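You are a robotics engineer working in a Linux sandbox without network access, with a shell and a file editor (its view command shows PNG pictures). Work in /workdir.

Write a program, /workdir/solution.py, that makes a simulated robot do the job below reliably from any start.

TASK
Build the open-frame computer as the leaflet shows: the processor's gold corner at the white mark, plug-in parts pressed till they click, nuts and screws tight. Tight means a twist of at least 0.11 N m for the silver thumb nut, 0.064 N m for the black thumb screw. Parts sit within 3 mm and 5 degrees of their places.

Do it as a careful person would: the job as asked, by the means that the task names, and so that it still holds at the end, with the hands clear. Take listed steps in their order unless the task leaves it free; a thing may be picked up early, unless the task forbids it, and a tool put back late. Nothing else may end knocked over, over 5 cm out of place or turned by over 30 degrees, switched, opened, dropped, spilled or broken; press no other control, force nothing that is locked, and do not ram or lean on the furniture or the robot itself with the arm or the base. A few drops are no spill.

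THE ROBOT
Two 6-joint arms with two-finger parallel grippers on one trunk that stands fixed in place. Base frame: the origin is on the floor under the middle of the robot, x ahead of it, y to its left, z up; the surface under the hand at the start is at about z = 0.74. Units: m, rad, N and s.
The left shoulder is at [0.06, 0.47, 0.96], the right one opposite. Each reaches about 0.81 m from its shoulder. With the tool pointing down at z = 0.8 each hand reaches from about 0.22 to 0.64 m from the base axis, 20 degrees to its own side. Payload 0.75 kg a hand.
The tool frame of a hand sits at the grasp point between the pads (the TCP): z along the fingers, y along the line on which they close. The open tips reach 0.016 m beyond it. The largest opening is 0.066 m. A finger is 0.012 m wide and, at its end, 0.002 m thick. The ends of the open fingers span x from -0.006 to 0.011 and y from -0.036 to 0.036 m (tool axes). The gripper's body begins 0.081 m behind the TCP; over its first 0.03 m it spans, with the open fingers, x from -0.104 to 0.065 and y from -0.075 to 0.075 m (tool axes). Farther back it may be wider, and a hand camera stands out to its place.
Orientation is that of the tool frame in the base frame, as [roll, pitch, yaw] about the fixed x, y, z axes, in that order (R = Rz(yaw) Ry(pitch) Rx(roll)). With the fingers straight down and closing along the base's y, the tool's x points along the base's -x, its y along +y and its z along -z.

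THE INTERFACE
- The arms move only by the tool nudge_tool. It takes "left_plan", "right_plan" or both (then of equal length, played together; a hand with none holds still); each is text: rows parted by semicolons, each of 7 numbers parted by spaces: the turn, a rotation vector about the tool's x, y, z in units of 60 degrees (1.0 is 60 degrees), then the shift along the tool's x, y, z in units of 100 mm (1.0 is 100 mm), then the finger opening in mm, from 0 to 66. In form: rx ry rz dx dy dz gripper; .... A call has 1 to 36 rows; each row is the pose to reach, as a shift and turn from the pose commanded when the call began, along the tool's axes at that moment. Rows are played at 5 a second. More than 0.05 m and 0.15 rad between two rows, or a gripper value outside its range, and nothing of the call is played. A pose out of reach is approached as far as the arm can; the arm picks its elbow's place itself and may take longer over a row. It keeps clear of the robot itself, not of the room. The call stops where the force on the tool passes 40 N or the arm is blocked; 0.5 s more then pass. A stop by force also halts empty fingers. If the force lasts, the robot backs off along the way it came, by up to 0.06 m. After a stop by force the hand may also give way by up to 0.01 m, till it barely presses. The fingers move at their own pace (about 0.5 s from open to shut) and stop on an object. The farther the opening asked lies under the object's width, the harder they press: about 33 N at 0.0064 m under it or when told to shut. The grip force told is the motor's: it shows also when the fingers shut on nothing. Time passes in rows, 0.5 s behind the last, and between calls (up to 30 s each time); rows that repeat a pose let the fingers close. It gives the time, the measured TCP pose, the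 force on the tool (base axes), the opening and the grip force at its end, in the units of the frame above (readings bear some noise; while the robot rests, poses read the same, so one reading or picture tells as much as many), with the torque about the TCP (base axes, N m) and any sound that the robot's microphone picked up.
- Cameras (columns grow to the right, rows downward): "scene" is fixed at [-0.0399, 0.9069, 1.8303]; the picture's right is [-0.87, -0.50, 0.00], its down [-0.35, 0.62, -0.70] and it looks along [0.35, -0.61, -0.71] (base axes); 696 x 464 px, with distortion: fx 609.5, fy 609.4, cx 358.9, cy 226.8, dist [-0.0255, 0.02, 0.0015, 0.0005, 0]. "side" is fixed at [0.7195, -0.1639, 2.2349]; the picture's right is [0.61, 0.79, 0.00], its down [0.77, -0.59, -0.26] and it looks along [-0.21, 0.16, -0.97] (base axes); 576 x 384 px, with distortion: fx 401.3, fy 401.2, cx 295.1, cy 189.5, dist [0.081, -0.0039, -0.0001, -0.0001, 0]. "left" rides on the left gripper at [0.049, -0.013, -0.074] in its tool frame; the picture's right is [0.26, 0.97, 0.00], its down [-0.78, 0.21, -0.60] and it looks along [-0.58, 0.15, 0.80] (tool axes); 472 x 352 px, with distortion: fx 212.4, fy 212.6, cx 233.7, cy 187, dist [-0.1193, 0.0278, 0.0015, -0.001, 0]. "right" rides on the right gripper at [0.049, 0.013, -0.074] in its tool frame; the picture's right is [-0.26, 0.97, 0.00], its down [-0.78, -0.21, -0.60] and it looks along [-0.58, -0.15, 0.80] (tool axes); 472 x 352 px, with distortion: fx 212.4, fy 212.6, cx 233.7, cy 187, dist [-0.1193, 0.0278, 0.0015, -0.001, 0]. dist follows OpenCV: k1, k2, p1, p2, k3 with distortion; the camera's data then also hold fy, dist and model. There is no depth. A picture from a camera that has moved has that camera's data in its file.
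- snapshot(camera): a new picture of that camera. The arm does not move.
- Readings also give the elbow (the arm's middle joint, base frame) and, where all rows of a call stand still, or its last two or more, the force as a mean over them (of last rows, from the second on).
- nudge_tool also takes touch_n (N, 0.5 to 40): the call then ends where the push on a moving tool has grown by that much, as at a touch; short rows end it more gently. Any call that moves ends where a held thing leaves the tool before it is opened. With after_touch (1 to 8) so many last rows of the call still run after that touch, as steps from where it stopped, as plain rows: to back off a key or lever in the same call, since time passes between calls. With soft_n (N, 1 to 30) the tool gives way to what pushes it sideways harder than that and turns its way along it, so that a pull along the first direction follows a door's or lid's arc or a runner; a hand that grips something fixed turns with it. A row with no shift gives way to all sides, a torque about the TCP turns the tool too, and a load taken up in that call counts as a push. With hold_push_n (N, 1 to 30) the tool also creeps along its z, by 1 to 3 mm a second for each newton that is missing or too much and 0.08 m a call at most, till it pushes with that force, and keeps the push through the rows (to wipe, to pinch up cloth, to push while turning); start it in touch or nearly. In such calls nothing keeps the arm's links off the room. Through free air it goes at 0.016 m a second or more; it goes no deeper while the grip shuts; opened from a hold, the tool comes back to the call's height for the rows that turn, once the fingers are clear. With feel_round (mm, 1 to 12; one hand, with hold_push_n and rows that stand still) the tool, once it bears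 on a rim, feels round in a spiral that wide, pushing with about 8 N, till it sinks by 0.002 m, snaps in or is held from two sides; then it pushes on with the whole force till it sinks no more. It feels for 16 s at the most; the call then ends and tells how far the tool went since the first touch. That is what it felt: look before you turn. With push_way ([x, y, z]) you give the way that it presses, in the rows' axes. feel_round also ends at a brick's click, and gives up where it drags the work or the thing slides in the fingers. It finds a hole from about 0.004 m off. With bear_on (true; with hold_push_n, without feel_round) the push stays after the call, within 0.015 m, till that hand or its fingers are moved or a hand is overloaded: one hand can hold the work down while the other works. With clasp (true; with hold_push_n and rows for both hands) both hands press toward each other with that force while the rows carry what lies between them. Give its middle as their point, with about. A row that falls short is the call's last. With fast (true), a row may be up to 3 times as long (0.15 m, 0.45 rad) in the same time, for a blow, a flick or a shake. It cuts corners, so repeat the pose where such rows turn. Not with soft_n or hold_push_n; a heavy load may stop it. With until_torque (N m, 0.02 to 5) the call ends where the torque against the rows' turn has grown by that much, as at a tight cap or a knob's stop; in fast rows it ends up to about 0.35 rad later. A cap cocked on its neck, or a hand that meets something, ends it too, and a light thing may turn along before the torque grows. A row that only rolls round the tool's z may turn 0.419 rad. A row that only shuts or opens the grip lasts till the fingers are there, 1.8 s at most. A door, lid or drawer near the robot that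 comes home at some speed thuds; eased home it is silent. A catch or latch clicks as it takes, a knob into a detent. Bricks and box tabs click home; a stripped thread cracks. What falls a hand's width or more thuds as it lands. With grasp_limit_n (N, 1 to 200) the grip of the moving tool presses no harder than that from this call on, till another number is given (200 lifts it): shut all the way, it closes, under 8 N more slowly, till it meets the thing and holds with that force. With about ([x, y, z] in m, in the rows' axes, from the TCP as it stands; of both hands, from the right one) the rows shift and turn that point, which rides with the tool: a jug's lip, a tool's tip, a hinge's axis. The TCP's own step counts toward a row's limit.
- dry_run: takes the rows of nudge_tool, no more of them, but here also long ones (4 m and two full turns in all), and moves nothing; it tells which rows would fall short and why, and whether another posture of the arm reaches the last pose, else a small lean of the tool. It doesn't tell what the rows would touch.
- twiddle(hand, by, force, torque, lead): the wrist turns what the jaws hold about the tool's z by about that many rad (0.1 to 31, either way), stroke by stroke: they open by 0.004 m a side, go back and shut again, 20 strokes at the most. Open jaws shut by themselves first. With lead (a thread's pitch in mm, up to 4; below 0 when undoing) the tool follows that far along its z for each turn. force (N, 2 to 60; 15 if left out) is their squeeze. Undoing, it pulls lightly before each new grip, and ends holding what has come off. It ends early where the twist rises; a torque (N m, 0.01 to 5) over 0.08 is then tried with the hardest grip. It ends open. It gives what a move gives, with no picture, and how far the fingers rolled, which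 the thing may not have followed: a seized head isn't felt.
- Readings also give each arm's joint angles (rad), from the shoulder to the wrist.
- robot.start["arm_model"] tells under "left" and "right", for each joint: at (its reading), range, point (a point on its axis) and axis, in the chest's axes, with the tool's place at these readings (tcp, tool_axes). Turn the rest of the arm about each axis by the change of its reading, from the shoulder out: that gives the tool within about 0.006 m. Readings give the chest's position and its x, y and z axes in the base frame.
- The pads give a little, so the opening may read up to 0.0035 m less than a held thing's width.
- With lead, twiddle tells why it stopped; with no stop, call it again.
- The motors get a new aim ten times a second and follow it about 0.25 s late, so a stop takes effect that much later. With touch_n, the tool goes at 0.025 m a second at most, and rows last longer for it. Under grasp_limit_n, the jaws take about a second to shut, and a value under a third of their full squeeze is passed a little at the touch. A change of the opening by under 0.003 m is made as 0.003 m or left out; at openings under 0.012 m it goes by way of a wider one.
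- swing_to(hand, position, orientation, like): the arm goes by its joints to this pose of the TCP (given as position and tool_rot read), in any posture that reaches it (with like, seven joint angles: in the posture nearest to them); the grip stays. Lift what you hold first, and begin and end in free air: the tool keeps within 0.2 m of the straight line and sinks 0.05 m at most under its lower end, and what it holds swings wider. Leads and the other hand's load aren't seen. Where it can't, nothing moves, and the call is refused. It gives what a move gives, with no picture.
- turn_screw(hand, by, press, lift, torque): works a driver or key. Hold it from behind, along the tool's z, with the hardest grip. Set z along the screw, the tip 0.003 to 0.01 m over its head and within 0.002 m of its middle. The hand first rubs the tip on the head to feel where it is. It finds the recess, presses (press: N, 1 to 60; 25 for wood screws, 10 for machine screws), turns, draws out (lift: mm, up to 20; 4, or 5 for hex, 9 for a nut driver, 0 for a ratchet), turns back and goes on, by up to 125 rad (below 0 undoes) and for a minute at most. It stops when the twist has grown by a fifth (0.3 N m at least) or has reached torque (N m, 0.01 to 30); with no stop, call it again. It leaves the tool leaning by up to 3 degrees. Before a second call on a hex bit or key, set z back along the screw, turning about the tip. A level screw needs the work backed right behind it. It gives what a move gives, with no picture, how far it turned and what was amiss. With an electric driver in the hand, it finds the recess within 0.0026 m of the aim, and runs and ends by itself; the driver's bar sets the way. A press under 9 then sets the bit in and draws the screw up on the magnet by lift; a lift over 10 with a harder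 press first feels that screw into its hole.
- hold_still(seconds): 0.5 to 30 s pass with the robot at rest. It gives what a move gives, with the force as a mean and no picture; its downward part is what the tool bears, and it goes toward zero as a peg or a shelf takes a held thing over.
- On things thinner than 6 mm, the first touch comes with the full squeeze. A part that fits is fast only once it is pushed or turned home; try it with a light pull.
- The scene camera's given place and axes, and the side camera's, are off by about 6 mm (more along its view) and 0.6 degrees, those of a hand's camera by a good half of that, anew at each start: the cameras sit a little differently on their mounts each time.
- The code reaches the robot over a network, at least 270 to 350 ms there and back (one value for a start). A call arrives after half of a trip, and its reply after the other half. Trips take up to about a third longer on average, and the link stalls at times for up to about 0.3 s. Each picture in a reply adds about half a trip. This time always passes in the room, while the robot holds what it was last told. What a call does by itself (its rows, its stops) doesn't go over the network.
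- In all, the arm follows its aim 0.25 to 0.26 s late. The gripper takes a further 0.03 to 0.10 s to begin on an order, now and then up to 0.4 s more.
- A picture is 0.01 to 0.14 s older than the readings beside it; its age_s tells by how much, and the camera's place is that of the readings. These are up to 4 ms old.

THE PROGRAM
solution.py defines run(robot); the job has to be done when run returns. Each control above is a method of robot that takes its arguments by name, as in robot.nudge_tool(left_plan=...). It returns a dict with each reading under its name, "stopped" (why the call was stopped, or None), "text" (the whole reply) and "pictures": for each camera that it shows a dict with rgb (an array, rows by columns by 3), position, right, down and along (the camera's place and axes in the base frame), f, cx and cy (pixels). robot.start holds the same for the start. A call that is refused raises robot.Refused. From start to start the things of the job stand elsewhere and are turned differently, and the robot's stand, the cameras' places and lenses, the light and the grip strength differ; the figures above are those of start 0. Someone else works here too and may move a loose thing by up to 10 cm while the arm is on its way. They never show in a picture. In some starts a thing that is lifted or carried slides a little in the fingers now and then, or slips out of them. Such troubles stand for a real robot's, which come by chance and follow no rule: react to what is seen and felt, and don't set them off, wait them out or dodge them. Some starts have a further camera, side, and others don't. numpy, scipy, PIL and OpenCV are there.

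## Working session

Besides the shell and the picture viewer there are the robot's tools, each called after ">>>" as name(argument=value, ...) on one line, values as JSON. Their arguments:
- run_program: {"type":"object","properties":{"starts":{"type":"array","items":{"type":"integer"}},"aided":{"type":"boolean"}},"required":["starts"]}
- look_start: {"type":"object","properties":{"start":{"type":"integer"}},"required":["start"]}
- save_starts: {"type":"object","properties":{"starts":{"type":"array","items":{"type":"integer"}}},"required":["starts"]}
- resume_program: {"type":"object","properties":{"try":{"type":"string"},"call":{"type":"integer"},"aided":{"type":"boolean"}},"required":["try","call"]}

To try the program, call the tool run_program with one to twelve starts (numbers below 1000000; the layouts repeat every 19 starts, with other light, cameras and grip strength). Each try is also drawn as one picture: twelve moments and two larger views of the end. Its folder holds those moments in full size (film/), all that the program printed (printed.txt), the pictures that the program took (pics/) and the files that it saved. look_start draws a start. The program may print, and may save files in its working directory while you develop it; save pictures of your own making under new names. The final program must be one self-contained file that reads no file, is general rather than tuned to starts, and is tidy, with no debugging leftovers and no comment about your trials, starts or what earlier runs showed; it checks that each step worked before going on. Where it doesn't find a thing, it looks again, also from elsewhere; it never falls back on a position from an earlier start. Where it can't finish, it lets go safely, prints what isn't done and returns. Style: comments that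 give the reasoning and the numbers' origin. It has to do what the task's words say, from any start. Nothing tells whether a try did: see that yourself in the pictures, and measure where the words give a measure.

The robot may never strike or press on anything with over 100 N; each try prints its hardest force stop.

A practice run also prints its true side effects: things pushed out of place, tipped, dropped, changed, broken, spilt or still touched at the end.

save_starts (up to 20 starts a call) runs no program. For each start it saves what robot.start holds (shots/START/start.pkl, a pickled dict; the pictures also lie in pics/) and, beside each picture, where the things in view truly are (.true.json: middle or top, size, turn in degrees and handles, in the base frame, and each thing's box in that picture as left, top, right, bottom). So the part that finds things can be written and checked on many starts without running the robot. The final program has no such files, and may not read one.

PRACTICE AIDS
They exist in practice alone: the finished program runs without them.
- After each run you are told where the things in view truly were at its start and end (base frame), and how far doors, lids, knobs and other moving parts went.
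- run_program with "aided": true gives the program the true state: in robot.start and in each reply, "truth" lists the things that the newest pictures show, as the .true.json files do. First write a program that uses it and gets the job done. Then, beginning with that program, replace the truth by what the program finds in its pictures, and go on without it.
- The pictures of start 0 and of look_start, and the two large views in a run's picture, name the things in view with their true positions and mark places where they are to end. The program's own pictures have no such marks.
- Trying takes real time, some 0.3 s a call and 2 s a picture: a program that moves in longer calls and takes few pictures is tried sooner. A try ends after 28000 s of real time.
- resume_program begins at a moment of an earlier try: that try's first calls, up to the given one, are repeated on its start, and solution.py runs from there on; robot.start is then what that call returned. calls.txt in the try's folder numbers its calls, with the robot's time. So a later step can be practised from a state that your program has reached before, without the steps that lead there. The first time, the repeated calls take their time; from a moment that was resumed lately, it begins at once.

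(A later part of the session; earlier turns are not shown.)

```bash
cd /workdir; cat src/d_*.py src/e_*.py
```

```text
# ----------------------------------------------------------------------------------------------
# Pictures, and fitting a shape's edges to them.
# ----------------------------------------------------------------------------------------------

def opponent(rgb):
    """Log brightness and two log colour ratios: a change of light only shifts the first."""
    r, g, b = np.moveaxis(np.log(np.asarray(rgb, np.float32) + 12), -1, 0)
    return np.stack([(r + g + b) / 3, 1.2 * (r - g), 0.6 * (r + g) - 1.2 * b], -1)


def camera_pose(picture):
    axes = np.c_[picture['right'], picture['down'], picture['along']]
    return pose(Rotation.from_matrix(axes).as_matrix(), picture['position'])


class View:
    """A picture without its lens distortion. T is the camera's pose, scene the (shape, pose) pairs in it."""

    def __init__(self, picture):
        height, width = picture['rgb'].shape[:2]
        self.f = picture['f']
        # Barrel distortion squeezes the rim, so the straightened picture needs a border.
        border = 48 if picture['dist'][0] < -0.05 else 0
        self.size = np.array([width, height]) + 2 * border
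        self.middle = np.array([picture['cx'], picture['cy']]) + border
        raw = np.array([[self.f, 0, picture['cx']], [0, picture['fy'], picture['cy']], [0, 0, 1]])
        flat = np.array([[self.f, 0, self.middle[0]], [0, self.f, self.middle[1]], [0, 0, 1]])
        u, v = cv2.initUndistortRectifyMap(raw, np.array(picture['dist'], float), None, flat,
                                           tuple(map(int, self.size)), cv2.CV_32FC1)
        self.rgb = cv2.remap(picture['rgb'], u, v, cv2.INTER_CUBIC, borderMode=cv2.BORDER_REPLICATE)
        self.valid = (u > 2) & (v > 2) & (u < width - 3) & (v < height - 3)
        self.image = opponent(self.rgb)
        self.T, self.scene = camera_pose(picture), {}

    def project(self, points):
        """Pixels and depths of points given in the base frame."""
        p = (points - self.T[:3, 3]) @ self.T[:3, :3]
        return p[..., :2] / np.maximum(p[..., 2:], 1e-3) * self.f + self.middle, p[..., 2]

    def rays(self, pixels):
        """Directions in the base frame, one unit of depth long."""
        flat = (pixels - self.middle) / self.f
        return np.concatenate([flat, np.ones_like(flat[..., :1])], -1) @ self.T[:3, :3].T

    def lookup(self, plane, pixels):
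        u, v = (np.clip(np.rint(pixels[..., a]), 0, self.size[a] - 1).astype(int) for a in (0, 1))
        return plane[v, u]

    def inside(self, pixels):
        return self.lookup(self.valid, pixels) & (pixels >= 0).all(-1) & (pixels < self.size).all(-1)

    def cast(self, pixels, scene):
        """What the scene shows at these pixels: depth, index of the thing (-1: none), material, normal."""
        rays = self.rays(pixels.reshape(-1, 2))
        lengths = np.linalg.norm(rays, axis=1)
        depth, thing = np.full(len(rays), np.inf), np.full(len(rays), -1)
        material, normal = np.zeros(len(rays), int), np.zeros((len(rays), 3))
        for n, (shape, T) in enumerate(scene.values()):
            to_centre = apply(T, shape.centre) - self.T[:3, 3]
            gap = to_centre @ to_centre - shape.radius ** 2
            near = np.nonzero(rays @ to_centre >= (lengths * np.sqrt(gap) if gap > 0 else -np.inf))[0]
            for part in np.array_split(near, 1 + len(near) // 20000) if len(near) else ():
                i, t, solid, face = shape.cast(apply(inv(T), self.T[:3, 3]), rays[part] @ T[:3, :3])
                front = t < depth[part[i]]
                i = part[i[front]]
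                depth[i], thing[i], material[i] = t[front], n, shape.material[solid[front]]
                normal[i] = face[front] @ T[:3, :3].T
        size = pixels.shape[:-1]
        return depth.reshape(size), thing.reshape(size), material.reshape(size), normal.reshape(*size, 3)


def shaded(material, normal):
    """Expected colours: the light comes from above, so upright faces are about a third darker."""
    return COLOUR[material] - (0.35 * (1 - np.maximum(normal[..., 2:], -0.5)) * X).astype(np.float32)


class Edges:
    """The visible edge points of one thing, each with how well the picture fits at offsets across it."""
    HALF, RANGE = 6, 16  # samples on each side: of the expected profile, of the search

    def __init__(self, view, name, T, step, most=700):
        shape = view.scene[name][0]
        scene = {**view.scene, name: (shape, T)}
        self.step = step
        facing = np.einsum('nkd,nd->nk', shape.edge_faces, apply(inv(T), view.T[:3, 3]) - shape.edge_point) > 0
        sharp = (shape.edge_faces[:, 0] * shape.edge_faces[:, 1]).sum(1) < 0.85
        k = np.nonzero(np.where(sharp, facing.any(1), facing[:, 0] != facing[:, 1]))[0]
        points = apply(T, shape.edge_point[k])
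        pixels, depth = view.project(points)
        along = view.project(points + shape.edge_step[k] @ T[:3, :3].T)[0] - pixels
        length = np.linalg.norm(along, axis=1) * (view.inside(pixels) & (depth > 0.02))
        pitch = max(3, 2 * step, length.sum() / (2.5 * most))
        keep = np.nonzero(shape.edge_rank[k] < length / pitch)[0]
        seen = view.cast(pixels[keep], scene)[0] > depth[keep] - 0.7 * MM
        keep = keep[seen]
        along = along[keep] / length[keep, None]
        across = along[:, ::-1] * [1, -1]

        offsets = (np.arange(2 * self.HALF) - self.HALF + 0.5) * step
        far, thing, material, normal = view.cast(pixels[keep, None] + offsets[:, None] * across[:, None], scene)
        own = thing == list(scene).index(name)
        a, b = self.HALF - 1, self.HALF
        same = material[:, a] == material[:, b]
        real = (own[:, a] | own[:, b]) & ~(same & ((normal[:, a] * normal[:, b]).sum(1) > 0.9))
        # Where a hand passes in front, its rough outline could be taken for the thing's.
        real &= ~(~own & (material == MATERIAL['hand']) & (far < depth[keep, None] + 3 * MM)).any(1)
        keep, along, across = keep[real], along[real], across[real]
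        self.index, self.pixels, self.across = k[keep], pixels[keep], across
        self.count = len(keep)
        if self.count == 0:
            return
        # An edge counts by the contrast that it should have; a faint one may show either way round.
        expected = shaded(material[real], normal[real])
        contrast = np.linalg.norm(expected[:, b] - expected[:, a], axis=1)
        self.unsure = (same | SHINY[material[:, a]] | SHINY[material[:, b]])[real]
        self.unsure |= np.abs(expected[:, b, 0] - expected[:, a, 0]) < 0.3
        self.weight = np.clip(contrast / 0.7, 0.2, 1) * np.where(same[real], 0.5, 1)
        self.match(view, along, expected)

        # Pixels across the edge for each metre that the point moves, then for each change of the pose.
        flat = (self.pixels - view.middle) / view.f
        self.pull = np.c_[across, -(across * flat).sum(1)] @ view.T[:3, :3].T * (view.f / depth[keep, None])
        self.J = np.c_[self.pull, np.cross(points[keep] - T[:3, 3], self.pull)]

    def match(self, view, along, expected):
        """Correlates the expected change of colour across each edge with the picture's, at every offset."""
        step, reach = self.step, self.HALF + self.RANGE
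        offsets = (np.arange(2 * reach) - reach + 0.5) * step
        line = self.pixels[:, None] + offsets[:, None] * self.across[:, None]
        image = cv2.GaussianBlur(view.image, (0, 0), max(0.5, 0.8 * step))
        profile = sum(cv2.remap(image, (line + along[:, None] * s * max(1, step)).astype(np.float32), None,
                                cv2.INTER_LINEAR, borderMode=cv2.BORDER_REPLICATE) for s in (-1, 0, 1)) / 3
        slope = np.lib.stride_tricks.sliding_window_view(np.diff(profile, axis=1), 2 * self.HALF - 1, axis=1)
        taps = np.arange(2 * self.HALF - 1) - self.HALF + 1
        window, blur = np.exp(-taps ** 2 / 32), max(1, 0.95 / step)
        # The cameras blur hue about twice as much as brightness.
        wanted = np.stack([gaussian_filter1d(np.diff(expected[..., c], axis=1), max(blur, width / step), axis=1, mode='constant')
                           for c, width in enumerate((0, 1.5, 1.5))], -1)
        bump = np.exp(-taps ** 2 / (2 * blur ** 2))
        # A contrast of about 0.12 in log units is where an edge begins to stand out of the grain.
        energy = np.sqrt(np.einsum('nsct,t->ns', slope ** 2, window) + 0.12 ** 2 / (3.5 * blur))

        def matched(channels):
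            pattern = wanted[..., channels]
            return (np.einsum('nsct,ntc->ns', slope[:, :, channels], pattern * window[:, None])
                    / np.sqrt(np.einsum('ntc,t->n', pattern ** 2, window) + 0.03 ** 2)[:, None])
        # Where it is unsure which side is brighter, any step of brightness will do if the hue does not speak against it.
        hue = matched(slice(1, 3))
        loose = (slope[:, :, 0] @ (bump * window)) ** 2 / (bump ** 2 @ window) + hue * np.abs(hue)
        fit = np.maximum(matched(slice(0, 3)), np.sqrt(np.maximum(loose, 0)) * self.unsure[:, None])
        self.fit = np.clip(fit / energy, 0, 1) ** 3

        # The nearest peak of the fit for each offset, to a fraction of a sample.
        f, grid = self.fit, np.arange(2 * self.RANGE + 1)
        left, mid, right = f[:, :-2], f[:, 1:-1], f[:, 2:]
        top = (mid >= left) & (mid > right) & (mid > 0.1)
        self.peak_at = (grid[1:-1] - self.RANGE + 0.5 * (right - left) / (2 * mid - left - right + 1e-6)) * step
        self.peak = mid * top

    def score(self, changes):
        """The summed fit after each of many changes of the pose."""
        k = np.rint(changes @ self.J.T / self.step).astype(int) + self.RANGE
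        inside = (k >= 0) & (k <= 2 * self.RANGE)
        return np.where(inside, self.fit[np.arange(self.count), np.clip(k, 0, 2 * self.RANGE)], 0.1) @ self.weight

    def targets(self, offsets, width):
        """For points at these offsets: the offset of the edge that each belongs to, and how sure that is."""
        vote = self.peak * np.exp(-0.5 * np.minimum(((self.peak_at - offsets[:, None]) / width) ** 2, 60))
        best = (np.arange(self.count), vote.argmax(1))
        return self.peak_at[best], vote[best] * self.weight


class Fit:
    """The pose of one thing in one view, from a guess T with covariance cov."""
    # Neighbouring edge points err alike, so each counts as if it were good to only this many pixels.
    PIXEL = 1.6

    def __init__(self, view, name, T, cov):
        self.T, self.info, self.quality, self.weight = T, np.zeros((6, 6)), 0.0, 0.0
        prior = np.linalg.inv(cov)
        edges = Edges(view, name, T, 1.0, 300)
        if edges.count < 8:
            return
        doubt = np.sqrt(np.einsum('ni,ij,nj->n', edges.J, cov, edges.J).mean())
        steps = [s for s, least in ((3.0, 14), (2.0, 6), (1.0, 1.5)) if doubt > least] + [0.7, 0.5]
        for step in steps:
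            edges = Edges(view, name, self.T, step, 400 if step >= 1 else 700)
            if edges.count < 8:
                self.T, self.info = T, np.zeros((6, 6))
                return
            so_far = change(T, self.T)
            starts = self.scatter(edges, prior, so_far) if step >= 1 else [np.zeros(6)]
            results = [self.polish(edges, prior, so_far, d) for d in starts]
            _, d, self.info, sure = max(results, key=lambda r: r[0])
            self.T = changed(self.T, d)
        self.weight = edges.weight.sum()
        self.quality = sure.sum() / self.weight

    @staticmethod
    def scatter(edges, prior, so_far):
        """Random changes within the prior and the edges' search range; the best are starts for polishing."""
        cov = np.linalg.inv(prior + edges.J.T @ edges.J / edges.count / (0.3 * edges.RANGE * edges.step) ** 2)
        root = np.linalg.cholesky(cov)
        best = np.zeros((1, 6))
        for size in (1.2, 0.5, 0.25):
            tries = np.vstack([best, best[RANDOM.integers(len(best), size=700)]
                               + RANDOM.normal(size=(700, 6)) @ root.T * size])
            merit = edges.score(tries) - np.einsum('ni,ij,nj->n', tries + so_far, prior, tries + so_far)
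            best = tries[np.argsort(-merit)[:12]]
        return [np.zeros(6), *best[:9:3]]

    def polish(self, edges, prior, so_far, d):
        for width in np.array([2.5, 2, 1.6, 1.4, 1.2, 1.2]) * max(edges.step, 0.7):
            target, sure = edges.targets(edges.J @ d, width)
            weighted = edges.J.T * sure / (self.PIXEL * max(edges.step, 1)) ** 2
            info = weighted @ edges.J
            d = np.linalg.solve(info + prior, weighted @ target - prior @ so_far)
        return sure.sum() - (d + so_far) @ prior @ (d + so_far), d, info, sure


# ----------------------------------------------------------------------------------------------
# Finding a thing whose pose is not known: by how well its colours explain the pictures.
# ----------------------------------------------------------------------------------------------

class Evidence:
    """For each pixel: how much better (log odds) a material explains it than the known scene does."""
    CELL = 3  # the known scene is drawn this much coarser than the picture

    def __init__(self, view):
        self.view, self.T, self.gains = view, view.T, {}
        self.image = cv2.GaussianBlur(view.image, (0, 0), 0.6)
        # The picture's own spread of colours stands for whatever else may be in it.
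        bins = np.clip((self.image - [2.4, -2.4, -2.4]) / [0.2, 0.12, 0.12], 0, 39).astype(int) @ [1600, 40, 1]
        counts = np.bincount(bins[view.valid], minlength=64000).reshape(40, 40, 40) / view.valid.sum()
        for axis in range(3):
            counts = gaussian_filter1d(counts, 1.5, axis)
        self.anything = np.log(counts.ravel() / (0.2 * 0.12 ** 2) + 0.01).astype(np.float32)[bins]

        cells = np.stack(np.meshgrid(*(np.arange(self.CELL // 2, n, self.CELL) for n in view.size)), -1).astype(float)
        depth, thing, material, _ = view.cast(cells, view.scene)
        self.depth = self.enlarged(cv2.erode(np.minimum(depth, 9).astype(np.float32), np.ones((2, 2))))
        self.depth[~view.valid] = 0
        self.known = self.anything - 2.5 * self.enlarged((thing >= 0).astype(np.float32))
        for m in np.unique(material[thing >= 0]):
            near = self.enlarged(cv2.dilate((material == m).astype(np.uint8), np.ones((3, 3)))) > 0
            self.known[near] = np.maximum(self.known[near], self.likeness(m, self.image[near]))

    def enlarged(self, cells):
        return cv2.resize(cells, tuple(map(int, self.view.size)), interpolation=cv2.INTER_NEAREST)

    @staticmethod
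    def likeness(material, colours):
        """Log density of colours on a material. Shade makes it darker, and the darker, the greyer it reads."""
        mean, (bright, hue) = COLOUR[material], SCATTER[material]
        light = colours[..., 0] - mean[0]
        vivid = np.maximum(1 - 12 * np.exp(-colours[..., :1]), 0.2) / (1 - 12 * np.exp(-mean[0]))
        off = (light / np.where(light < 0, 2 * bright, bright)) ** 2
        off += (((colours[..., 1:] - mean[1:] * vivid) / [hue, 1.4 * hue]) ** 2).sum(-1)
        return -3.5 * np.log1p(off / 5) - np.log(33 * bright * hue ** 2)

    def gain(self, material):
        if material not in self.gains:
            # Metal may mirror what lies round it, so it is never ruled out for looking like its background.
            gain = np.maximum(self.likeness(material, self.image), self.anything - 3.5) - self.known
            self.gains[material] = np.clip(gain, -0.7 if SHINY[material] else -3, 3).astype(np.float32)
        return self.gains[material]

    def at(self, points, materials):
        """The gains at points (..., n, 3) of these materials, the points' depths, and which of them are in sight."""
        p = ((points - self.T[:3, 3]) @ self.T[:3, :3]).astype(np.float32)
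        depth = np.maximum(p[..., 2], 0.02)
        u, v = (np.clip(p[..., a] / depth * self.view.f + self.view.middle[a] + 0.5, 0, self.view.size[a] - 1).astype(int)
                for a in (0, 1))
        gains = np.empty_like(depth)
        for m in np.unique(materials):
            gains[..., materials == m] = self.gain(m)[v[..., materials == m], u[..., materials == m]]
        return gains, depth, depth < self.depth[v, u] + 0.012

    def score(self, shape, poses):
        """For each pose: the summed gain over the pixels that the shape covers, and their number."""
        points, normals, materials, area, ways, visible = shape.samples
        eye = apply(inv(poses), self.T[:3, 3])
        gains, depth, seen = self.at(apply(poses, points), materials)
        facing = np.maximum(eye @ normals.T - (points * normals).sum(1), 0)
        pixels = facing * area * self.view.f ** 2 / depth ** 3 * seen * visible[((eye - shape.centre) @ ways.T).argmax(1)]
        return (gains * pixels).sum(1), pixels.sum(1)


def resting(shape, R, xy, lift):
    """Poses with these turns, the shape's middle over xy and its lowest point this high above the table."""
    middle = R @ shape.centre
    return pose(R, np.c_[xy - middle[:, :2], TABLE + lift - (R[:, 2] @ shape.outline.T).min(1)])


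def apart(part, poses, T):
    """How far (in its radii) a part in each of these poses is from pose T, given its symmetry."""
    shape = part.shape
    marks = shape.centre + shape.radius * (np.array([Z, -Z]) if part.round else np.vstack([np.eye(3), -np.eye(3)]))
    gaps = apply(poses, marks)[..., None, :, :] - apply(T @ part.likes, marks)
    return np.linalg.norm(gaps, axis=-1).max(-1).min(-1) / shape.radius


def distinct(part, poses, count):
    """The first few poses that differ clearly from those before them."""
    kept, free = [], np.ones(len(poses), bool)
    while free.any() and len(kept) < count:
        kept.append(free.argmax())
        free &= apart(part, poses, poses[kept[-1]]) > 0.45
    return kept


def seeds(shape, evidence, region, count):
    """Places in region ((x, y) to (x, y)) where a shape's colours gather, seen at about the height of its middle."""
    step = max(2 * MM, shape.radius / 12)
    grid = np.stack(np.meshgrid(*(np.arange(a, b, step) for a, b in zip(*region))), -1)
    points = np.insert(grid, 2, TABLE + 4 * MM + (shape.high.max(0) - shape.low.min(0)).min() / 2, axis=2)[..., None, :]
    materials = np.unique(shape.samples[2])
    heat, sights = 0, 1
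    for e in evidence:
        gains, _, seen = e.at(np.repeat(points, len(materials), 2), materials)
        heat, sights = heat + gains.max(2) * seen[..., 0], sights + seen[..., 0]
    # A patch that is much larger than the thing, like the floor beyond the table, is no sign of it.
    heat, size = heat / sights, shape.radius / step
    heat = cv2.GaussianBlur(heat, (0, 0), 0.3 * size) - 0.7 * np.maximum(cv2.GaussianBlur(heat, (0, 0), 1.2 * size), 0)
    peaks = heat >= cv2.dilate(heat, np.ones((int(size) | 1,) * 2))
    return grid[peaks][np.argsort(-heat[peaks])[:count]]


def search(part, evidence, seed, count, yaws):
    """The likeliest poses of a part near a seed, with their scores."""
    shape = part.shape

    def merit(poses):
        # Near views count by the area seen, not by their many pixels.
        return sum(e.score(shape, poses)[0] * (norm(poses[0, :3, 3] - e.T[:3, 3]) / e.view.f) ** 2
                   for e in evidence) / (np.pi * shape.radius ** 2)

    turns = np.array([rz(yaw) @ aligning(up, Z) for up in part.rests
                      for yaw in (yaws[:1] if part.round and abs(up[2]) > 0.99 else yaws)])
    R = np.tile(turns, (1 + 500 // len(turns), 1, 1))
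    xy = seed + RANDOM.normal(size=(len(R), 2)) * 0.2 * shape.radius
    lift = RANDOM.uniform(0, 6 * MM, len(R)) * part.loose
    # Each of the best climbs by ever smaller random steps, while the field narrows.
    for size, climbers in ((1, 4), (0.8, 3), (0.6, 2), (0.45, 2), (0.3, 1), (0.2, 1), (0.12, 1), (0, 1)):
        poses = resting(shape, R, xy, lift)
        scores = merit(poses)
        order = np.argsort(-scores)
        order = order[distinct(part, poses[order], climbers * count)]
        k = np.repeat(order, 90 // (climbers + 2))
        noise = RANDOM.normal(size=(len(k), 6)) * size * (np.diff(k, prepend=-1) == 0)[:, None]
        R = turn(noise[:, :3] * [0.1 * part.loose, 0.1 * part.loose, 0.15]) @ R[k]
        xy = xy[k] + noise[:, 3:5] * 0.15 * shape.radius
        lift = np.clip(lift[k] + noise[:, 5] * 0.1 * shape.radius * part.loose, 0, max(8 * MM, 0.1 * shape.radius))
    return [(scores[k], poses[k]) for k in order]


# ----------------------------------------------------------------------------------------------
# One Kalman filter holds all that is uncertain: the arms' errors, the cameras' mounts and the
# things' poses. Errors that a part and its place share then cancel when the two are compared.
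# ----------------------------------------------------------------------------------------------

REST = spread(0.8, 0.25)  # the part of a hand's error that its joints' steady offsets leave over
FIT = spread(0.15, 0.15)  # what the shapes' own errors add to every fit


class Estimate:
    """A pose or six plain numbers, with its rows in the filter."""

    def __init__(self, value, first, size):
        self.value, self.rows = value, slice(first, first + 6)
        self.J = np.eye(size)[self.rows]


class Filter:
    SIZE = 6 * 26

    def __init__(self):
        self.estimates, self.P = [], np.zeros((self.SIZE, self.SIZE))

    def new(self, value, cov):
        estimate = Estimate(value, 6 * len(self.estimates), self.SIZE)
        self.estimates.append(estimate)
        self.loosen(estimate, cov)
        return estimate

    def loosen(self, estimate, cov):
        self.P[estimate.rows, estimate.rows] += cov

    def redefine(self, estimate, value, J, cov):
        """Gives an estimate a new value, whose error is J times the old errors plus fresh noise."""
        rows = J @ self.P
        own = rows @ J.T + cov
        self.P[estimate.rows], self.P[:, estimate.rows] = rows, rows.T
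        self.P[estimate.rows, estimate.rows] = own
        estimate.value = value

    def saved(self):
        return self.P.copy(), [e.value for e in self.estimates]

    def restore(self, saved):
        self.P = saved[0].copy()
        for e, value in zip(self.estimates, saved[1]):
            e.value = value

    def doubt(self, J):
        return J @ self.P @ J.T

    def update(self, J, cov, d, info):
        """Something that depends on the errors by J, and had covariance cov, was corrected by d with this information."""
        gain = self.P @ J.T @ np.linalg.inv(cov)
        self.P -= gain @ (cov - np.linalg.inv(np.linalg.inv(cov) + info)) @ gain.T
        self.P = (self.P + self.P.T) / 2
        step = gain @ d
        for e in self.estimates:
            e.value = e.value + step[e.rows] if e.value.ndim == 1 else changed(e.value, step[e.rows])
```

```bash
cd /workdir; cat src/f_*.py src/g_*.py src/h_*.py
```

```text
# ----------------------------------------------------------------------------------------------
# An arm: its kinematics, where its hand truly is, and how to make its soft joints go somewhere.
# ----------------------------------------------------------------------------------------------

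class Trouble(Exception):
    """A step did not work."""


class Stopped(Trouble):
    """A move ended early."""


class Link:
    """Passes calls on to the robot, and keeps count of the catches that it hears take and let go."""

    def __init__(self, robot):
        self.robot, self.start, self.clicks, self.pops = robot, robot.start, 0, 0

    def call(self, control, **arguments):
        try:
            reply = getattr(self.robot, control)(**arguments)
        except self.robot.Refused as refusal:
            raise Trouble(f'the robot refused a move: {refusal}') from refusal
        heard = str(reply.get('heard'))
        self.clicks += heard.count('snap') + heard.count('click')
        self.pops += heard.count('pop')
        return reply


class Arm:
    # From robot.start['arm_model']: the upper arm is 0.3 m long with a 0.0595 m crank, the forearm
    # 0.3 m, and the TCP lies 0.2 m beyond the wrist. The joints are waist, shoulder, elbow, forearm
    # roll, wrist bend and wrist roll.
    UPPER, CRANK, FORE, HAND = np.hypot(0.0595, 0.3), np.arctan2(0.0595, 0.3), 0.3, 0.2
    OPEN = 66 * MM
    # Their ranges, less a margin; the elbow and the wrist are also kept from going straight.
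    LOW = np.array([-1.9, -1.7, 0.5, -2.95, 0.25, -2.95])
    HIGH = np.array([1.9, 1.15, 2.9, 2.95, 2.1, 2.95])
    # Measured on the joints (rad): how far each gives for 1 N m, and the half width of its friction.
    # The signs let the joints' shares of a wobble largely cancel at the hand.
    GIVE = np.array([9, 7, 9, 25, 22, 55]) * 1e-3
    FRICTION = np.array([8, 18, -18, -10, 10, -10]) * 1e-3
    # Fitted to the rest positions across the workspace: each joint's sag for the upper arm, forearm and hand.
    SAG = np.array([[0, 52, 0, 0, 0, 0], [0, 43, 37, 0, 0, 0], [0, 3, 4, 8.5, 6.7, 0]]) * 1e-3

    def __init__(self, link, side, belief):
        self.link, self.side, self.belief = link, side, belief
        self.sign = 1 if side == 'left' else -1
        self.shoulder = np.array([0.06, 0.47 * self.sign, 0.96])
        self.held, self.reply = None, link.start
        self.q = self.ik(self.reading())
        self.width, self.opening = link.start[side + '_width'], self.OPEN
        # The readings are off mainly by a steady angle at each joint; the rest changes with the posture.
        self.offsets = belief.new(np.zeros(6), np.diag((np.array([1.2, 1.2, 1.2, 2.5, 1.8, 2.5]) * DEG) ** 2))
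        self.rest = belief.new(np.zeros(6), REST)
        self.mount = belief.new(inv(self.reading()) @ camera_pose(link.start['pictures'][side]), spread(3, 0.4))
        self.command = self.fk(self.q - self.sag(self.q))

    def links(self, q):
        """For joint angles: the turns of the waist, the forearm, the rolled forearm and the tool; the elbow, the wrist."""
        q = np.moveaxis(q, -1, 0)
        waist = spin(2, q[0])
        fore = waist @ spin(1, q[1] + q[2])
        rolled = fore @ spin(2, q[3])
        elbow = self.shoulder + (waist @ spin(1, q[1] + self.CRANK))[..., 2] * self.UPPER
        return waist, fore, rolled, rolled @ spin(1, q[4]) @ spin(2, q[5]), elbow, elbow + fore[..., 2] * self.FORE

    def fk(self, q):
        *_, tool, _, wrist = self.links(q)
        return pose(tool, wrist + tool[..., 2] * self.HAND)

    def ik(self, T):
        """The elbow-up posture; a pose out of reach gets a straight elbow, which is outside LOW."""
        w = T[..., :3, 3] - T[..., :3, 2] * self.HAND - self.shoulder
        bend = np.arccos(np.clip(((w ** 2).sum(-1) - self.UPPER ** 2 - self.FORE ** 2) / (2 * self.UPPER * self.FORE), -1, 1))
        heading = np.arctan2(w[..., 1], w[..., 0])
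        lean = (np.arctan2(np.hypot(w[..., 0], w[..., 1]), w[..., 2])
                - np.arctan2(self.FORE * np.sin(bend), self.UPPER + self.FORE * np.cos(bend)))
        M = (spin(2, heading) @ spin(1, lean + bend)).swapaxes(-1, -2) @ T[..., :3, :3]
        return np.stack([heading, lean - self.CRANK, bend + self.CRANK, np.arctan2(M[..., 1, 2], M[..., 0, 2]),
                         np.arccos(np.clip(M[..., 2, 2], -1, 1)), np.arctan2(M[..., 2, 1], -M[..., 2, 0])], -1)

    def jacobian(self, q):
        waist, fore, rolled, tool, elbow, wrist = self.links(q)
        axes = np.array([Z, waist[:, 1], waist[:, 1], fore[:, 2], rolled[:, 1], tool[:, 2]])
        levers = wrist + tool[:, 2] * self.HAND - [self.shoulder, self.shoulder, elbow, wrist, wrist, wrist]
        return np.vstack([np.cross(axes, levers).T, axes.T])

    def leeway(self, q):
        return np.minimum(q - self.LOW, self.HIGH - q).min(-1)

    def reading(self):
        return pose(Rotation.from_euler('xyz', self.reply[self.side + '_tool_rot']).as_matrix(),
                    self.reply[self.side + '_position'])

    def hand_at(self, q):
        """Where the hand truly is when the joints read q."""
        return changed(self.fk(q + self.offsets.value), self.rest.value)

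    def joints_for(self, hand):
        return self.ik(changed(hand, -self.rest.value)) - self.offsets.value

    @property
    def hand(self):
        return self.hand_at(self.q)

    @property
    def tip(self):
        return apply(self.hand, TIP)

    def errors(self, q):
        """How the hand's true pose depends on the filter's errors."""
        return self.jacobian(q) @ self.offsets.J + self.rest.J

    def carried(self, estimate, q):
        """The same for something that rides with the hand."""
        R = self.hand_at(q)[:3, :3]
        return lever(R @ estimate.value[:3, 3]) @ self.errors(q) + both(R) @ estimate.J

    def take(self, reply):
        """Takes in new readings. The unsteady part of the error is a new one after some 0.15 m or 0.6 rad."""
        before, self.reply = self.fk(self.q), reply
        self.q, self.width = self.ik(self.reading()), reply[self.side + '_width']
        step = change(before, self.reading())
        kept = np.exp(-norm(step[:3]) / 0.15 - norm(step[3:]) / 0.6)
        self.belief.redefine(self.rest, self.rest.value * kept, self.rest.J * kept, REST * (1 - kept ** 2))
        if self.held:
            self.belief.loosen(self.held.estimate, spread(0.5, 0.7) * (1 - kept))

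    def sag(self, q):
        """How far the joints rest beyond their command, under the weight of the arm and of what it holds."""
        *_, tool, elbow, wrist = self.links(q)
        J = self.jacobian(q)
        moments = np.cross([elbow - self.shoulder, wrist - elbow, tool[:, 2]], -Z) @ J[3:]
        sag = (self.SAG * moments).sum(0)
        if self.held:
            weight = -Z * 9.81 * self.held.part.mass
            arm = tool @ apply(self.held.estimate.value, self.held.part.centre)
            sag += self.GIVE * (J.T @ np.r_[weight, np.cross(arm, weight)])
        return sag

    def wobbling(self, rows, size, fade=6):
        """The rows with a wobble that fades out after them. It shakes each joint to the middle of its friction."""
        sizes = np.r_[np.ones(len(rows)), 1 - np.arange(1, fade + 1) / fade] * size
        return [*rows, *[rows[-1]] * fade] + self.FRICTION * (sizes * (-1) ** np.arange(len(sizes)))[:, None]

    def resync(self, share=1.0):
        """After a wobble in free air the joints rest at their command plus the sag, which tells what the command is."""
        self.command = changed(self.command, share * change(self.command, self.fk(self.q - self.sag(self.q))))

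    def play(self, joints, opening=None, **options):
        """Sends commanded joint angles as rows, 36 to a call."""
        self.opening = self.opening if opening is None else opening
        poses = [self.command]
        for T in self.fk(np.array(joints)):
            back = change(T, poses[-1])
            count = 1 + int(max(norm(back[:3]) / 0.049, norm(back[3:]) / 0.148))  # the longest row allowed
            poses += list(changed(T, np.arange(count)[::-1, None] / count * back))
        poses = np.array(poses[1:])
        for first in range(0, len(poses), 36):
            steps = inv(self.command) @ poses[first:first + 36]
            rows = np.c_[turn_of(steps[:, :3, :3]) / (60 * DEG), steps[:, :3, 3] / 0.1, [round(self.opening / MM, 2)] * len(steps)]
            plan = '; '.join(' '.join(f'{number:.6f}' for number in row) for row in rows)
            self.take(self.link.call('nudge_tool', **{self.side + '_plan': plan}, **options))
            self.command = poses[first:first + 36][-1]
            if self.reply['stopped']:
                self.command = self.reading()
                raise Stopped(self.reply['stopped'])


# ----------------------------------------------------------------------------------------------
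# The bench: what lies where, as the hands' cameras have seen it.
# ----------------------------------------------------------------------------------------------

class Thing:
    def __init__(self, name, belief):
        self.name, self.kind = name, name.rstrip(' 12')
        self.estimate = belief.new(np.eye(4), 0)  # in the base frame; in the tool frame while an arm holds it
        self.found, self.arm = False, None

    @property
    def part(self):
        return PARTS[self.kind]

    @property
    def T(self):
        return self.arm.hand @ self.estimate.value if self.arm else self.estimate.value

    @property
    def J(self):
        return self.arm.carried(self.estimate, self.arm.q) if self.arm else self.estimate.J


class Bench:
    def __init__(self, robot):
        self.link, self.belief = Link(robot), Filter()
        self.arms = [Arm(self.link, side, self.belief) for side in ('left', 'right')]
        names = [kind + number for kind in PARTS for number in ((' 1', ' 2') if kind in ('nut', 'memory', 'screw') else ('',))]
        self.things = {name: Thing(name, self.belief) for name in names}

    def other(self, arm):
        return self.arms[arm is self.arms[0]]

    def view(self, arm, picture=None):
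        view = View(picture or self.link.call('snapshot', camera=arm.side)['pictures'][arm.side])
        view.arm, view.q, view.postures = arm, arm.q, [(each, each.q, each.width) for each in self.arms]
        return self.refresh(view)

    def refresh(self, view):
        """Gives a view the latest poses: of its camera, and of every known shape but its own hand's body."""
        view.T = view.arm.hand_at(view.q) @ view.arm.mount.value
        view.scene = {'table': (TABLE_TOP, np.eye(4)), 'stand': (STAND, np.eye(4))}
        view.scene.update({name: (thing.part.shape, thing.T) for name, thing in self.things.items() if thing.found})
        for arm, q, width in view.postures:
            view.scene[arm.side + ' fingers'] = (fingers(round(width / MM * 2) / 2), arm.hand_at(q))
            if arm is not view.arm:
                view.scene['other hand'] = (BODY, arm.hand_at(q))
        return view

    def fit(self, view, name, J):
        """Fits a shape whose pose has the errors J; returns the fit and the means to take it into the filter."""
        T = self.refresh(view).scene[name][1]
        carry = lever(T[:3, 3] - view.T[:3, 3])
        J = J - carry @ view.arm.carried(view.arm.mount, view.q)
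        # The filter no longer holds the unsteady error of a hand that has moved on since the picture.
        cov = self.belief.doubt(J) + FIT + (0 if view.q is view.arm.q else 2 * carry @ REST @ carry.T)
        fit = Fit(view, name, T, cov)
        return fit, lambda: self.belief.update(J, cov, change(T, fit.T), fit.info)

    def track(self, thing, view, least=0.16):
        """Corrects a thing's pose by a view, if it fits there; returns the fit."""
        fit, accept = self.fit(view, thing.name, thing.J)
        if fit.quality > least:
            accept()
        return fit

    def track_fingers(self, view):
        """The fingers in a hand's own picture tell how its camera sits."""
        fit, accept = self.fit(view, view.arm.side + ' fingers', view.arm.errors(view.q))
        if fit.quality > 0.2:
            accept()
        return fit

    def put(self, thing, T, cov, J=None):
        """Says where a loose thing is."""
        thing.found = True
        self.belief.redefine(thing.estimate, T, thing.estimate.J * 0 if J is None else J, cov)

    def put_on(self, thing, base, local, cov):
        T = base.T @ local
        self.put(thing, T, cov, lever(T[:3, 3] - base.T[:3, 3]) @ base.J)


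# ----------------------------------------------------------------------------------------------
# Moving about: what is free, a way there, and rows that the soft joints follow closely.
# ----------------------------------------------------------------------------------------------

LIMB = Shape(rod('hand', (0, 0), 38, (-30, 330), sides=8))


@functools.lru_cache(maxsize=8)
def hand_cloud(opening_mm):
    """Points on the hand, each with the room that it needs: the fingertips none, the far parts more."""
    finger = Shape(FINGER + PAD)
    tip, root = finger.cloud(4 * MM), finger.cloud(10 * MM)
    one = np.vstack([tip[tip[:, 2] > 0], root[root[:, 2] <= 0]]) + Y * opening_mm / 2 * MM
    points = np.vstack([one, one * [1, -1, 1], BODY.cloud(22 * MM)])
    return points, np.clip(-points[:, 2] * 0.06, 0, 8 * MM)


def effort(q):
    """A price for a posture: the arm is clumsy with a nearly straight elbow or wrist, and near its limits."""
    leeway = np.minimum(q - Arm.LOW, Arm.HIGH - q)
    return np.where(leeway.min(-1) > 0, np.exp(-np.maximum(leeway, 0) / 0.25) @ [1, 1, 1.5, 1, 1.5, 1], np.inf)


def travel(a, b):
    """About how many seconds lie between two postures."""
    return (np.abs(b - a) * [2.2, 2, 1.6, 1.4, 1.4, 1.4]).max(-1)


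class Mover(Bench):
    SAFE = 18 * MM  # the room kept on the way, where the ends allow it

    def __init__(self, robot):
        super().__init__(robot)
        self.floor = TABLE + 0.15  # nothing on the bench is taller; lowered once the bench has been seen

    def obstacles(self, arm, skip=(), other=True):
        found = [(STAND, np.eye(4))] + [(t.part.shape, t.T) for t in self.things.values() if t.found and t.arm is not arm and t not in skip]
        if other:
            other = self.other(arm)
            *_, elbow, wrist = other.links(other.q)
            found += [(BODY, other.hand), (fingers(round(other.width / MM)), other.hand),
                      *((LIMB, pose(aligning(Z, b - a), a)) for a, b in ((other.shoulder, elbow), (elbow, wrist)))]
        return found

    def room(self, points, needs, obstacles):
        """For each set of points: the least gap, less what each point needs, to the table and the obstacles."""
        flat = points.reshape(-1, 3).astype(np.float32)
        # There may be a wall beyond the ends of the stand.
        gap = np.minimum(np.minimum(flat[:, 2] - self.floor, 0.635 - np.abs(flat[:, 1])), Shape.REACH)
        for shape, T in obstacles:
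            corners = apply(T, shape.outline)
            low, high = corners.min(0) - Shape.REACH, corners.max(0) + Shape.REACH
            near = np.nonzero(flat[:, 2] < high[2])[0]
            near = near[((flat[near] > low) & (flat[near] < high)).all(1)]
            if len(near):
                gap[near] = np.minimum(gap[near], shape.gap(apply(inv(T), flat[near])))
        return (gap.reshape(points.shape[:-1]) - needs).min(-1)

    def hand_room(self, arm, q, opening, obstacles, load=None):
        """The same for the arm in each of these postures; load is more points that ride with the hand."""
        points, needs = hand_cloud(round(opening / MM))
        if load is not None:
            points, needs = np.vstack([points, load]), np.r_[needs, np.zeros(len(load))]
        points = apply(arm.hand_at(q), points)
        *_, elbow, wrist = arm.links(q)
        forearm = elbow[:, None] + np.linspace(0.3, 1, 8)[:, None] * (wrist - elbow)[:, None]
        # The hand must also miss its own upper arm.
        upper = (elbow - arm.shoulder)[:, None]
        offset = points[:, ::4] - arm.shoulder
        along = np.clip((offset * upper).sum(2, keepdims=True) / arm.UPPER ** 2, 0, 1)
        return np.minimum.reduce([self.room(points, needs, obstacles), self.room(forearm, 0, obstacles) * 3 - 60 * MM,
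                                  np.linalg.norm(offset - along * upper, axis=2).min(1) - 60 * MM])

    def path_room(self, arm, path):
        load = apply(arm.held.estimate.value, arm.held.part.cloud) if arm.held else None
        return self.hand_room(arm, path, arm.width, self.obstacles(arm), load)

    @staticmethod
    def through(postures, seconds=0.06):
        """Postures close together along straight lines in the joints."""
        return np.vstack([postures[:1]] + [np.linspace(a, b, int(travel(a, b) / seconds) + 2)[1:]
                                           for a, b in zip(postures, postures[1:])])

    def is_free(self, arm, postures, end_rooms, safe):
        for seconds in (0.35, 0.06):
            path = self.through(postures, seconds)
            gone = np.r_[0, np.cumsum(travel(path[:-1], path[1:]))]
            gained = np.maximum(np.array([gone, gone[-1] - gone]) - 0.25, 0) * 1.5 * safe
            wanted = np.minimum((end_rooms[:, None] + gained).min(0) - 2 * MM, safe)
            if (self.path_room(arm, path) < wanted).any():
                return False
        return True

    def rising(self, arm, q):
        """Postures 2 cm apart that take the hand up: aslant where something is close, and inward as far as the reach calls for."""
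        heights, T = np.arange(0, 0.21, 0.02)[:, None, None], arm.fk(q)
        inward = unit((arm.shoulder - T[:3, 3]) * [1, 1, 0]) * np.arange(0, 0.2, 0.005)[:, None]
        best = None
        for slant in (0 * X, *(rz(np.arange(0, 360, 45)) @ X / 2)):
            options = arm.ik(moved(T, Z * heights + slant * np.minimum(heights, 0.06) + inward))
            way = [q, *(np.clip(o[np.argmax(o[:, 2] > arm.LOW[2])], arm.LOW, arm.HIGH) for o in options[1:])]
            rooms = np.minimum(self.path_room(arm, self.through(way[:6], 0.08)[1:]), 12 * MM)
            if best is None or rooms.min() + rooms.mean() > best[0]:
                best = rooms.min() + rooms.mean(), way
            if (np.diff(rooms) > -0.5 * MM).all():
                break
        return best[1]

    def route(self, arm, goal):
        """Postures to pass on a free way to the goal: straight, else over the top, else by a random detour."""
        end_rooms = self.path_room(arm, np.array([arm.q, goal]))
        if self.is_free(arm, [arm.q, goal], end_rooms, self.SAFE):
            return [arm.q, goal]
        ups, downs = self.rising(arm, arm.q), self.rising(arm, goal)
        ways = [ups[:a + 1] + downs[b::-1] for a, b in itertools.product((0, 2, 4, 6, 10), repeat=2)]
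        ways.sort(key=lambda way: travel(np.array(way[:-1]), np.array(way[1:])).sum())
        for a, b in RANDOM.integers(11, size=(40, 2)):
            middle = (ups[a] + downs[b]) / 2 + RANDOM.normal(size=6) * [0.4, 0.3, 0.3, 0.5, 0.4, 0.5]
            ways.append([*ups[:a + 1], np.clip(middle, arm.LOW, arm.HIGH), *downs[b::-1]])
        for safe, way in itertools.product((self.SAFE, self.SAFE / 3, 0), ways):
            if self.is_free(arm, way, end_rooms, safe):
                return way
        raise Trouble('no free way for the arm')

    def follow(self, arm, path, speeds, opening=None, wobble=0):
        """Plays a fine path at these speeds (m a row). Each joint is led by its friction in the way that it goes."""
        poses = arm.fk(path)
        shift = np.linalg.norm(np.diff(poses[:, :3, 3], axis=0), axis=1)
        angle = np.linalg.norm(turn_of(poses[1:, :3, :3] @ poses[:-1, :3, :3].swapaxes(1, 2)), axis=1)
        time = np.maximum(np.maximum(shift / speeds, angle / np.minimum(0.11, speeds * 6)), travel(path[:-1], path[1:]) / 0.25)
        time = np.r_[0, np.cumsum(time + 1e-6)]
        ticks = np.linspace(0, time[-1], int(time[-1]) + 2)
        rows = np.stack([np.interp(ticks, time, joint) for joint in path.T], 1)
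        lead = np.tanh(np.diff(rows, axis=0) / 1.5e-3) * np.abs(arm.FRICTION) * 0.75
        rows = [q - arm.sag(q) for q in rows[1:]]
        if wobble:
            rows = arm.wobbling(rows, wobble)
        else:
            rows = [*(rows + lead), rows[-1] + lead[-1], rows[-1]]
        arm.play(rows, opening)

    def go(self, arm, goal, opening=None):
        """To a posture by a free way, slower where there is little room."""
        path = self.through(self.route(arm, goal))
        speeds = np.clip(self.path_room(arm, path)[1:] * 1.8, 10 * MM, 40 * MM)
        self.follow(arm, path, speeds, opening)

    def park(self, arm):
        """Folds an arm up over its own end of the bench."""
        goal = np.array([0.0, -0.55, 1.9, 0.0, 1.5, 0.0])
        if travel(arm.q, goal) > 0.1:
            self.go(arm, goal)

    def clear_for(self, arm, *places):
        """Takes the other arm away if it is near these places."""
        other = self.other(arm)
        if not other.held and min(norm((other.hand[:3, 3] - place)[:2]) for place in places) < 0.33:
            self.park(other)

    def note(self, *words):
        pass

    def slide(self, arm, hand, speed=12 * MM, opening=None, wobble=0):
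        """Takes the hand straight to a pose."""
        step = change(arm.hand, hand)
        shares = np.linspace(0, 1, 3 + int(norm(step[:3]) / (4 * MM) + norm(step[3:]) / 0.03))
        path = arm.joints_for(changed(arm.hand, shares[:, None] * step))
        if arm.leeway(path).min() < -0.15:
            raise Trouble('a straight move is out of reach')
        self.follow(arm, path, speed, opening, wobble)

    def viewpoint(self, arm, target, distance, elevations=(75, 60, 45), points=None, price=None, skip=None, avoid=()):
        """A posture that shows the target in the half of the picture that the fingers leave free."""
        azimuth, elevation, roll = (a.ravel() * DEG for a in np.meshgrid(np.arange(0, 360, 20), elevations, np.arange(0, 360, 20)))
        R = spin(2, azimuth) @ spin(1, np.pi / 2 + elevation) @ spin(2, roll)
        cameras = pose(R @ aligning([0, -0.25, 1], Z), target - R[..., 2] * distance)
        q = arm.joints_for(cameras @ inv(arm.mount.value))
        cost = effort(q) + 0.3 * travel(arm.q, q) + 0.3 * (elevations[0] * DEG - elevation) + (price(cameras) if price else 0)
        obstacles, best = self.obstacles(arm, [skip]), None
        order = np.argsort(cost)[:np.isfinite(cost).sum()]
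        for first in range(0, len(order), 30):
            batch = order[first:first + 30]
            for k in batch[self.hand_room(arm, q[batch], arm.OPEN, self.obstacles(arm) + list(avoid)) > 15 * MM]:
                hidden = 0 if points is None else self.hidden(cameras[k, :3, 3], points, obstacles)
                if best is None or cost[k] + 4 * hidden < best[0]:
                    best = cost[k] + 4 * hidden, q[k]
            if best and (best[0] < cost[batch[-1]] or first > 200):
                break
        if best is None:
            raise Trouble('no place to look from')
        return best[1]

    @staticmethod
    def hidden(eye, points, obstacles):
        """The share of the points that an eye cannot see."""
        covered = np.zeros(len(points), bool)
        for shape, T in obstacles:
            hit, depth, *_ = shape.cast(apply(inv(T), eye), (points - eye) @ T[:3, :3])
            covered[hit[depth < 0.96]] = True
        return covered.mean()
```

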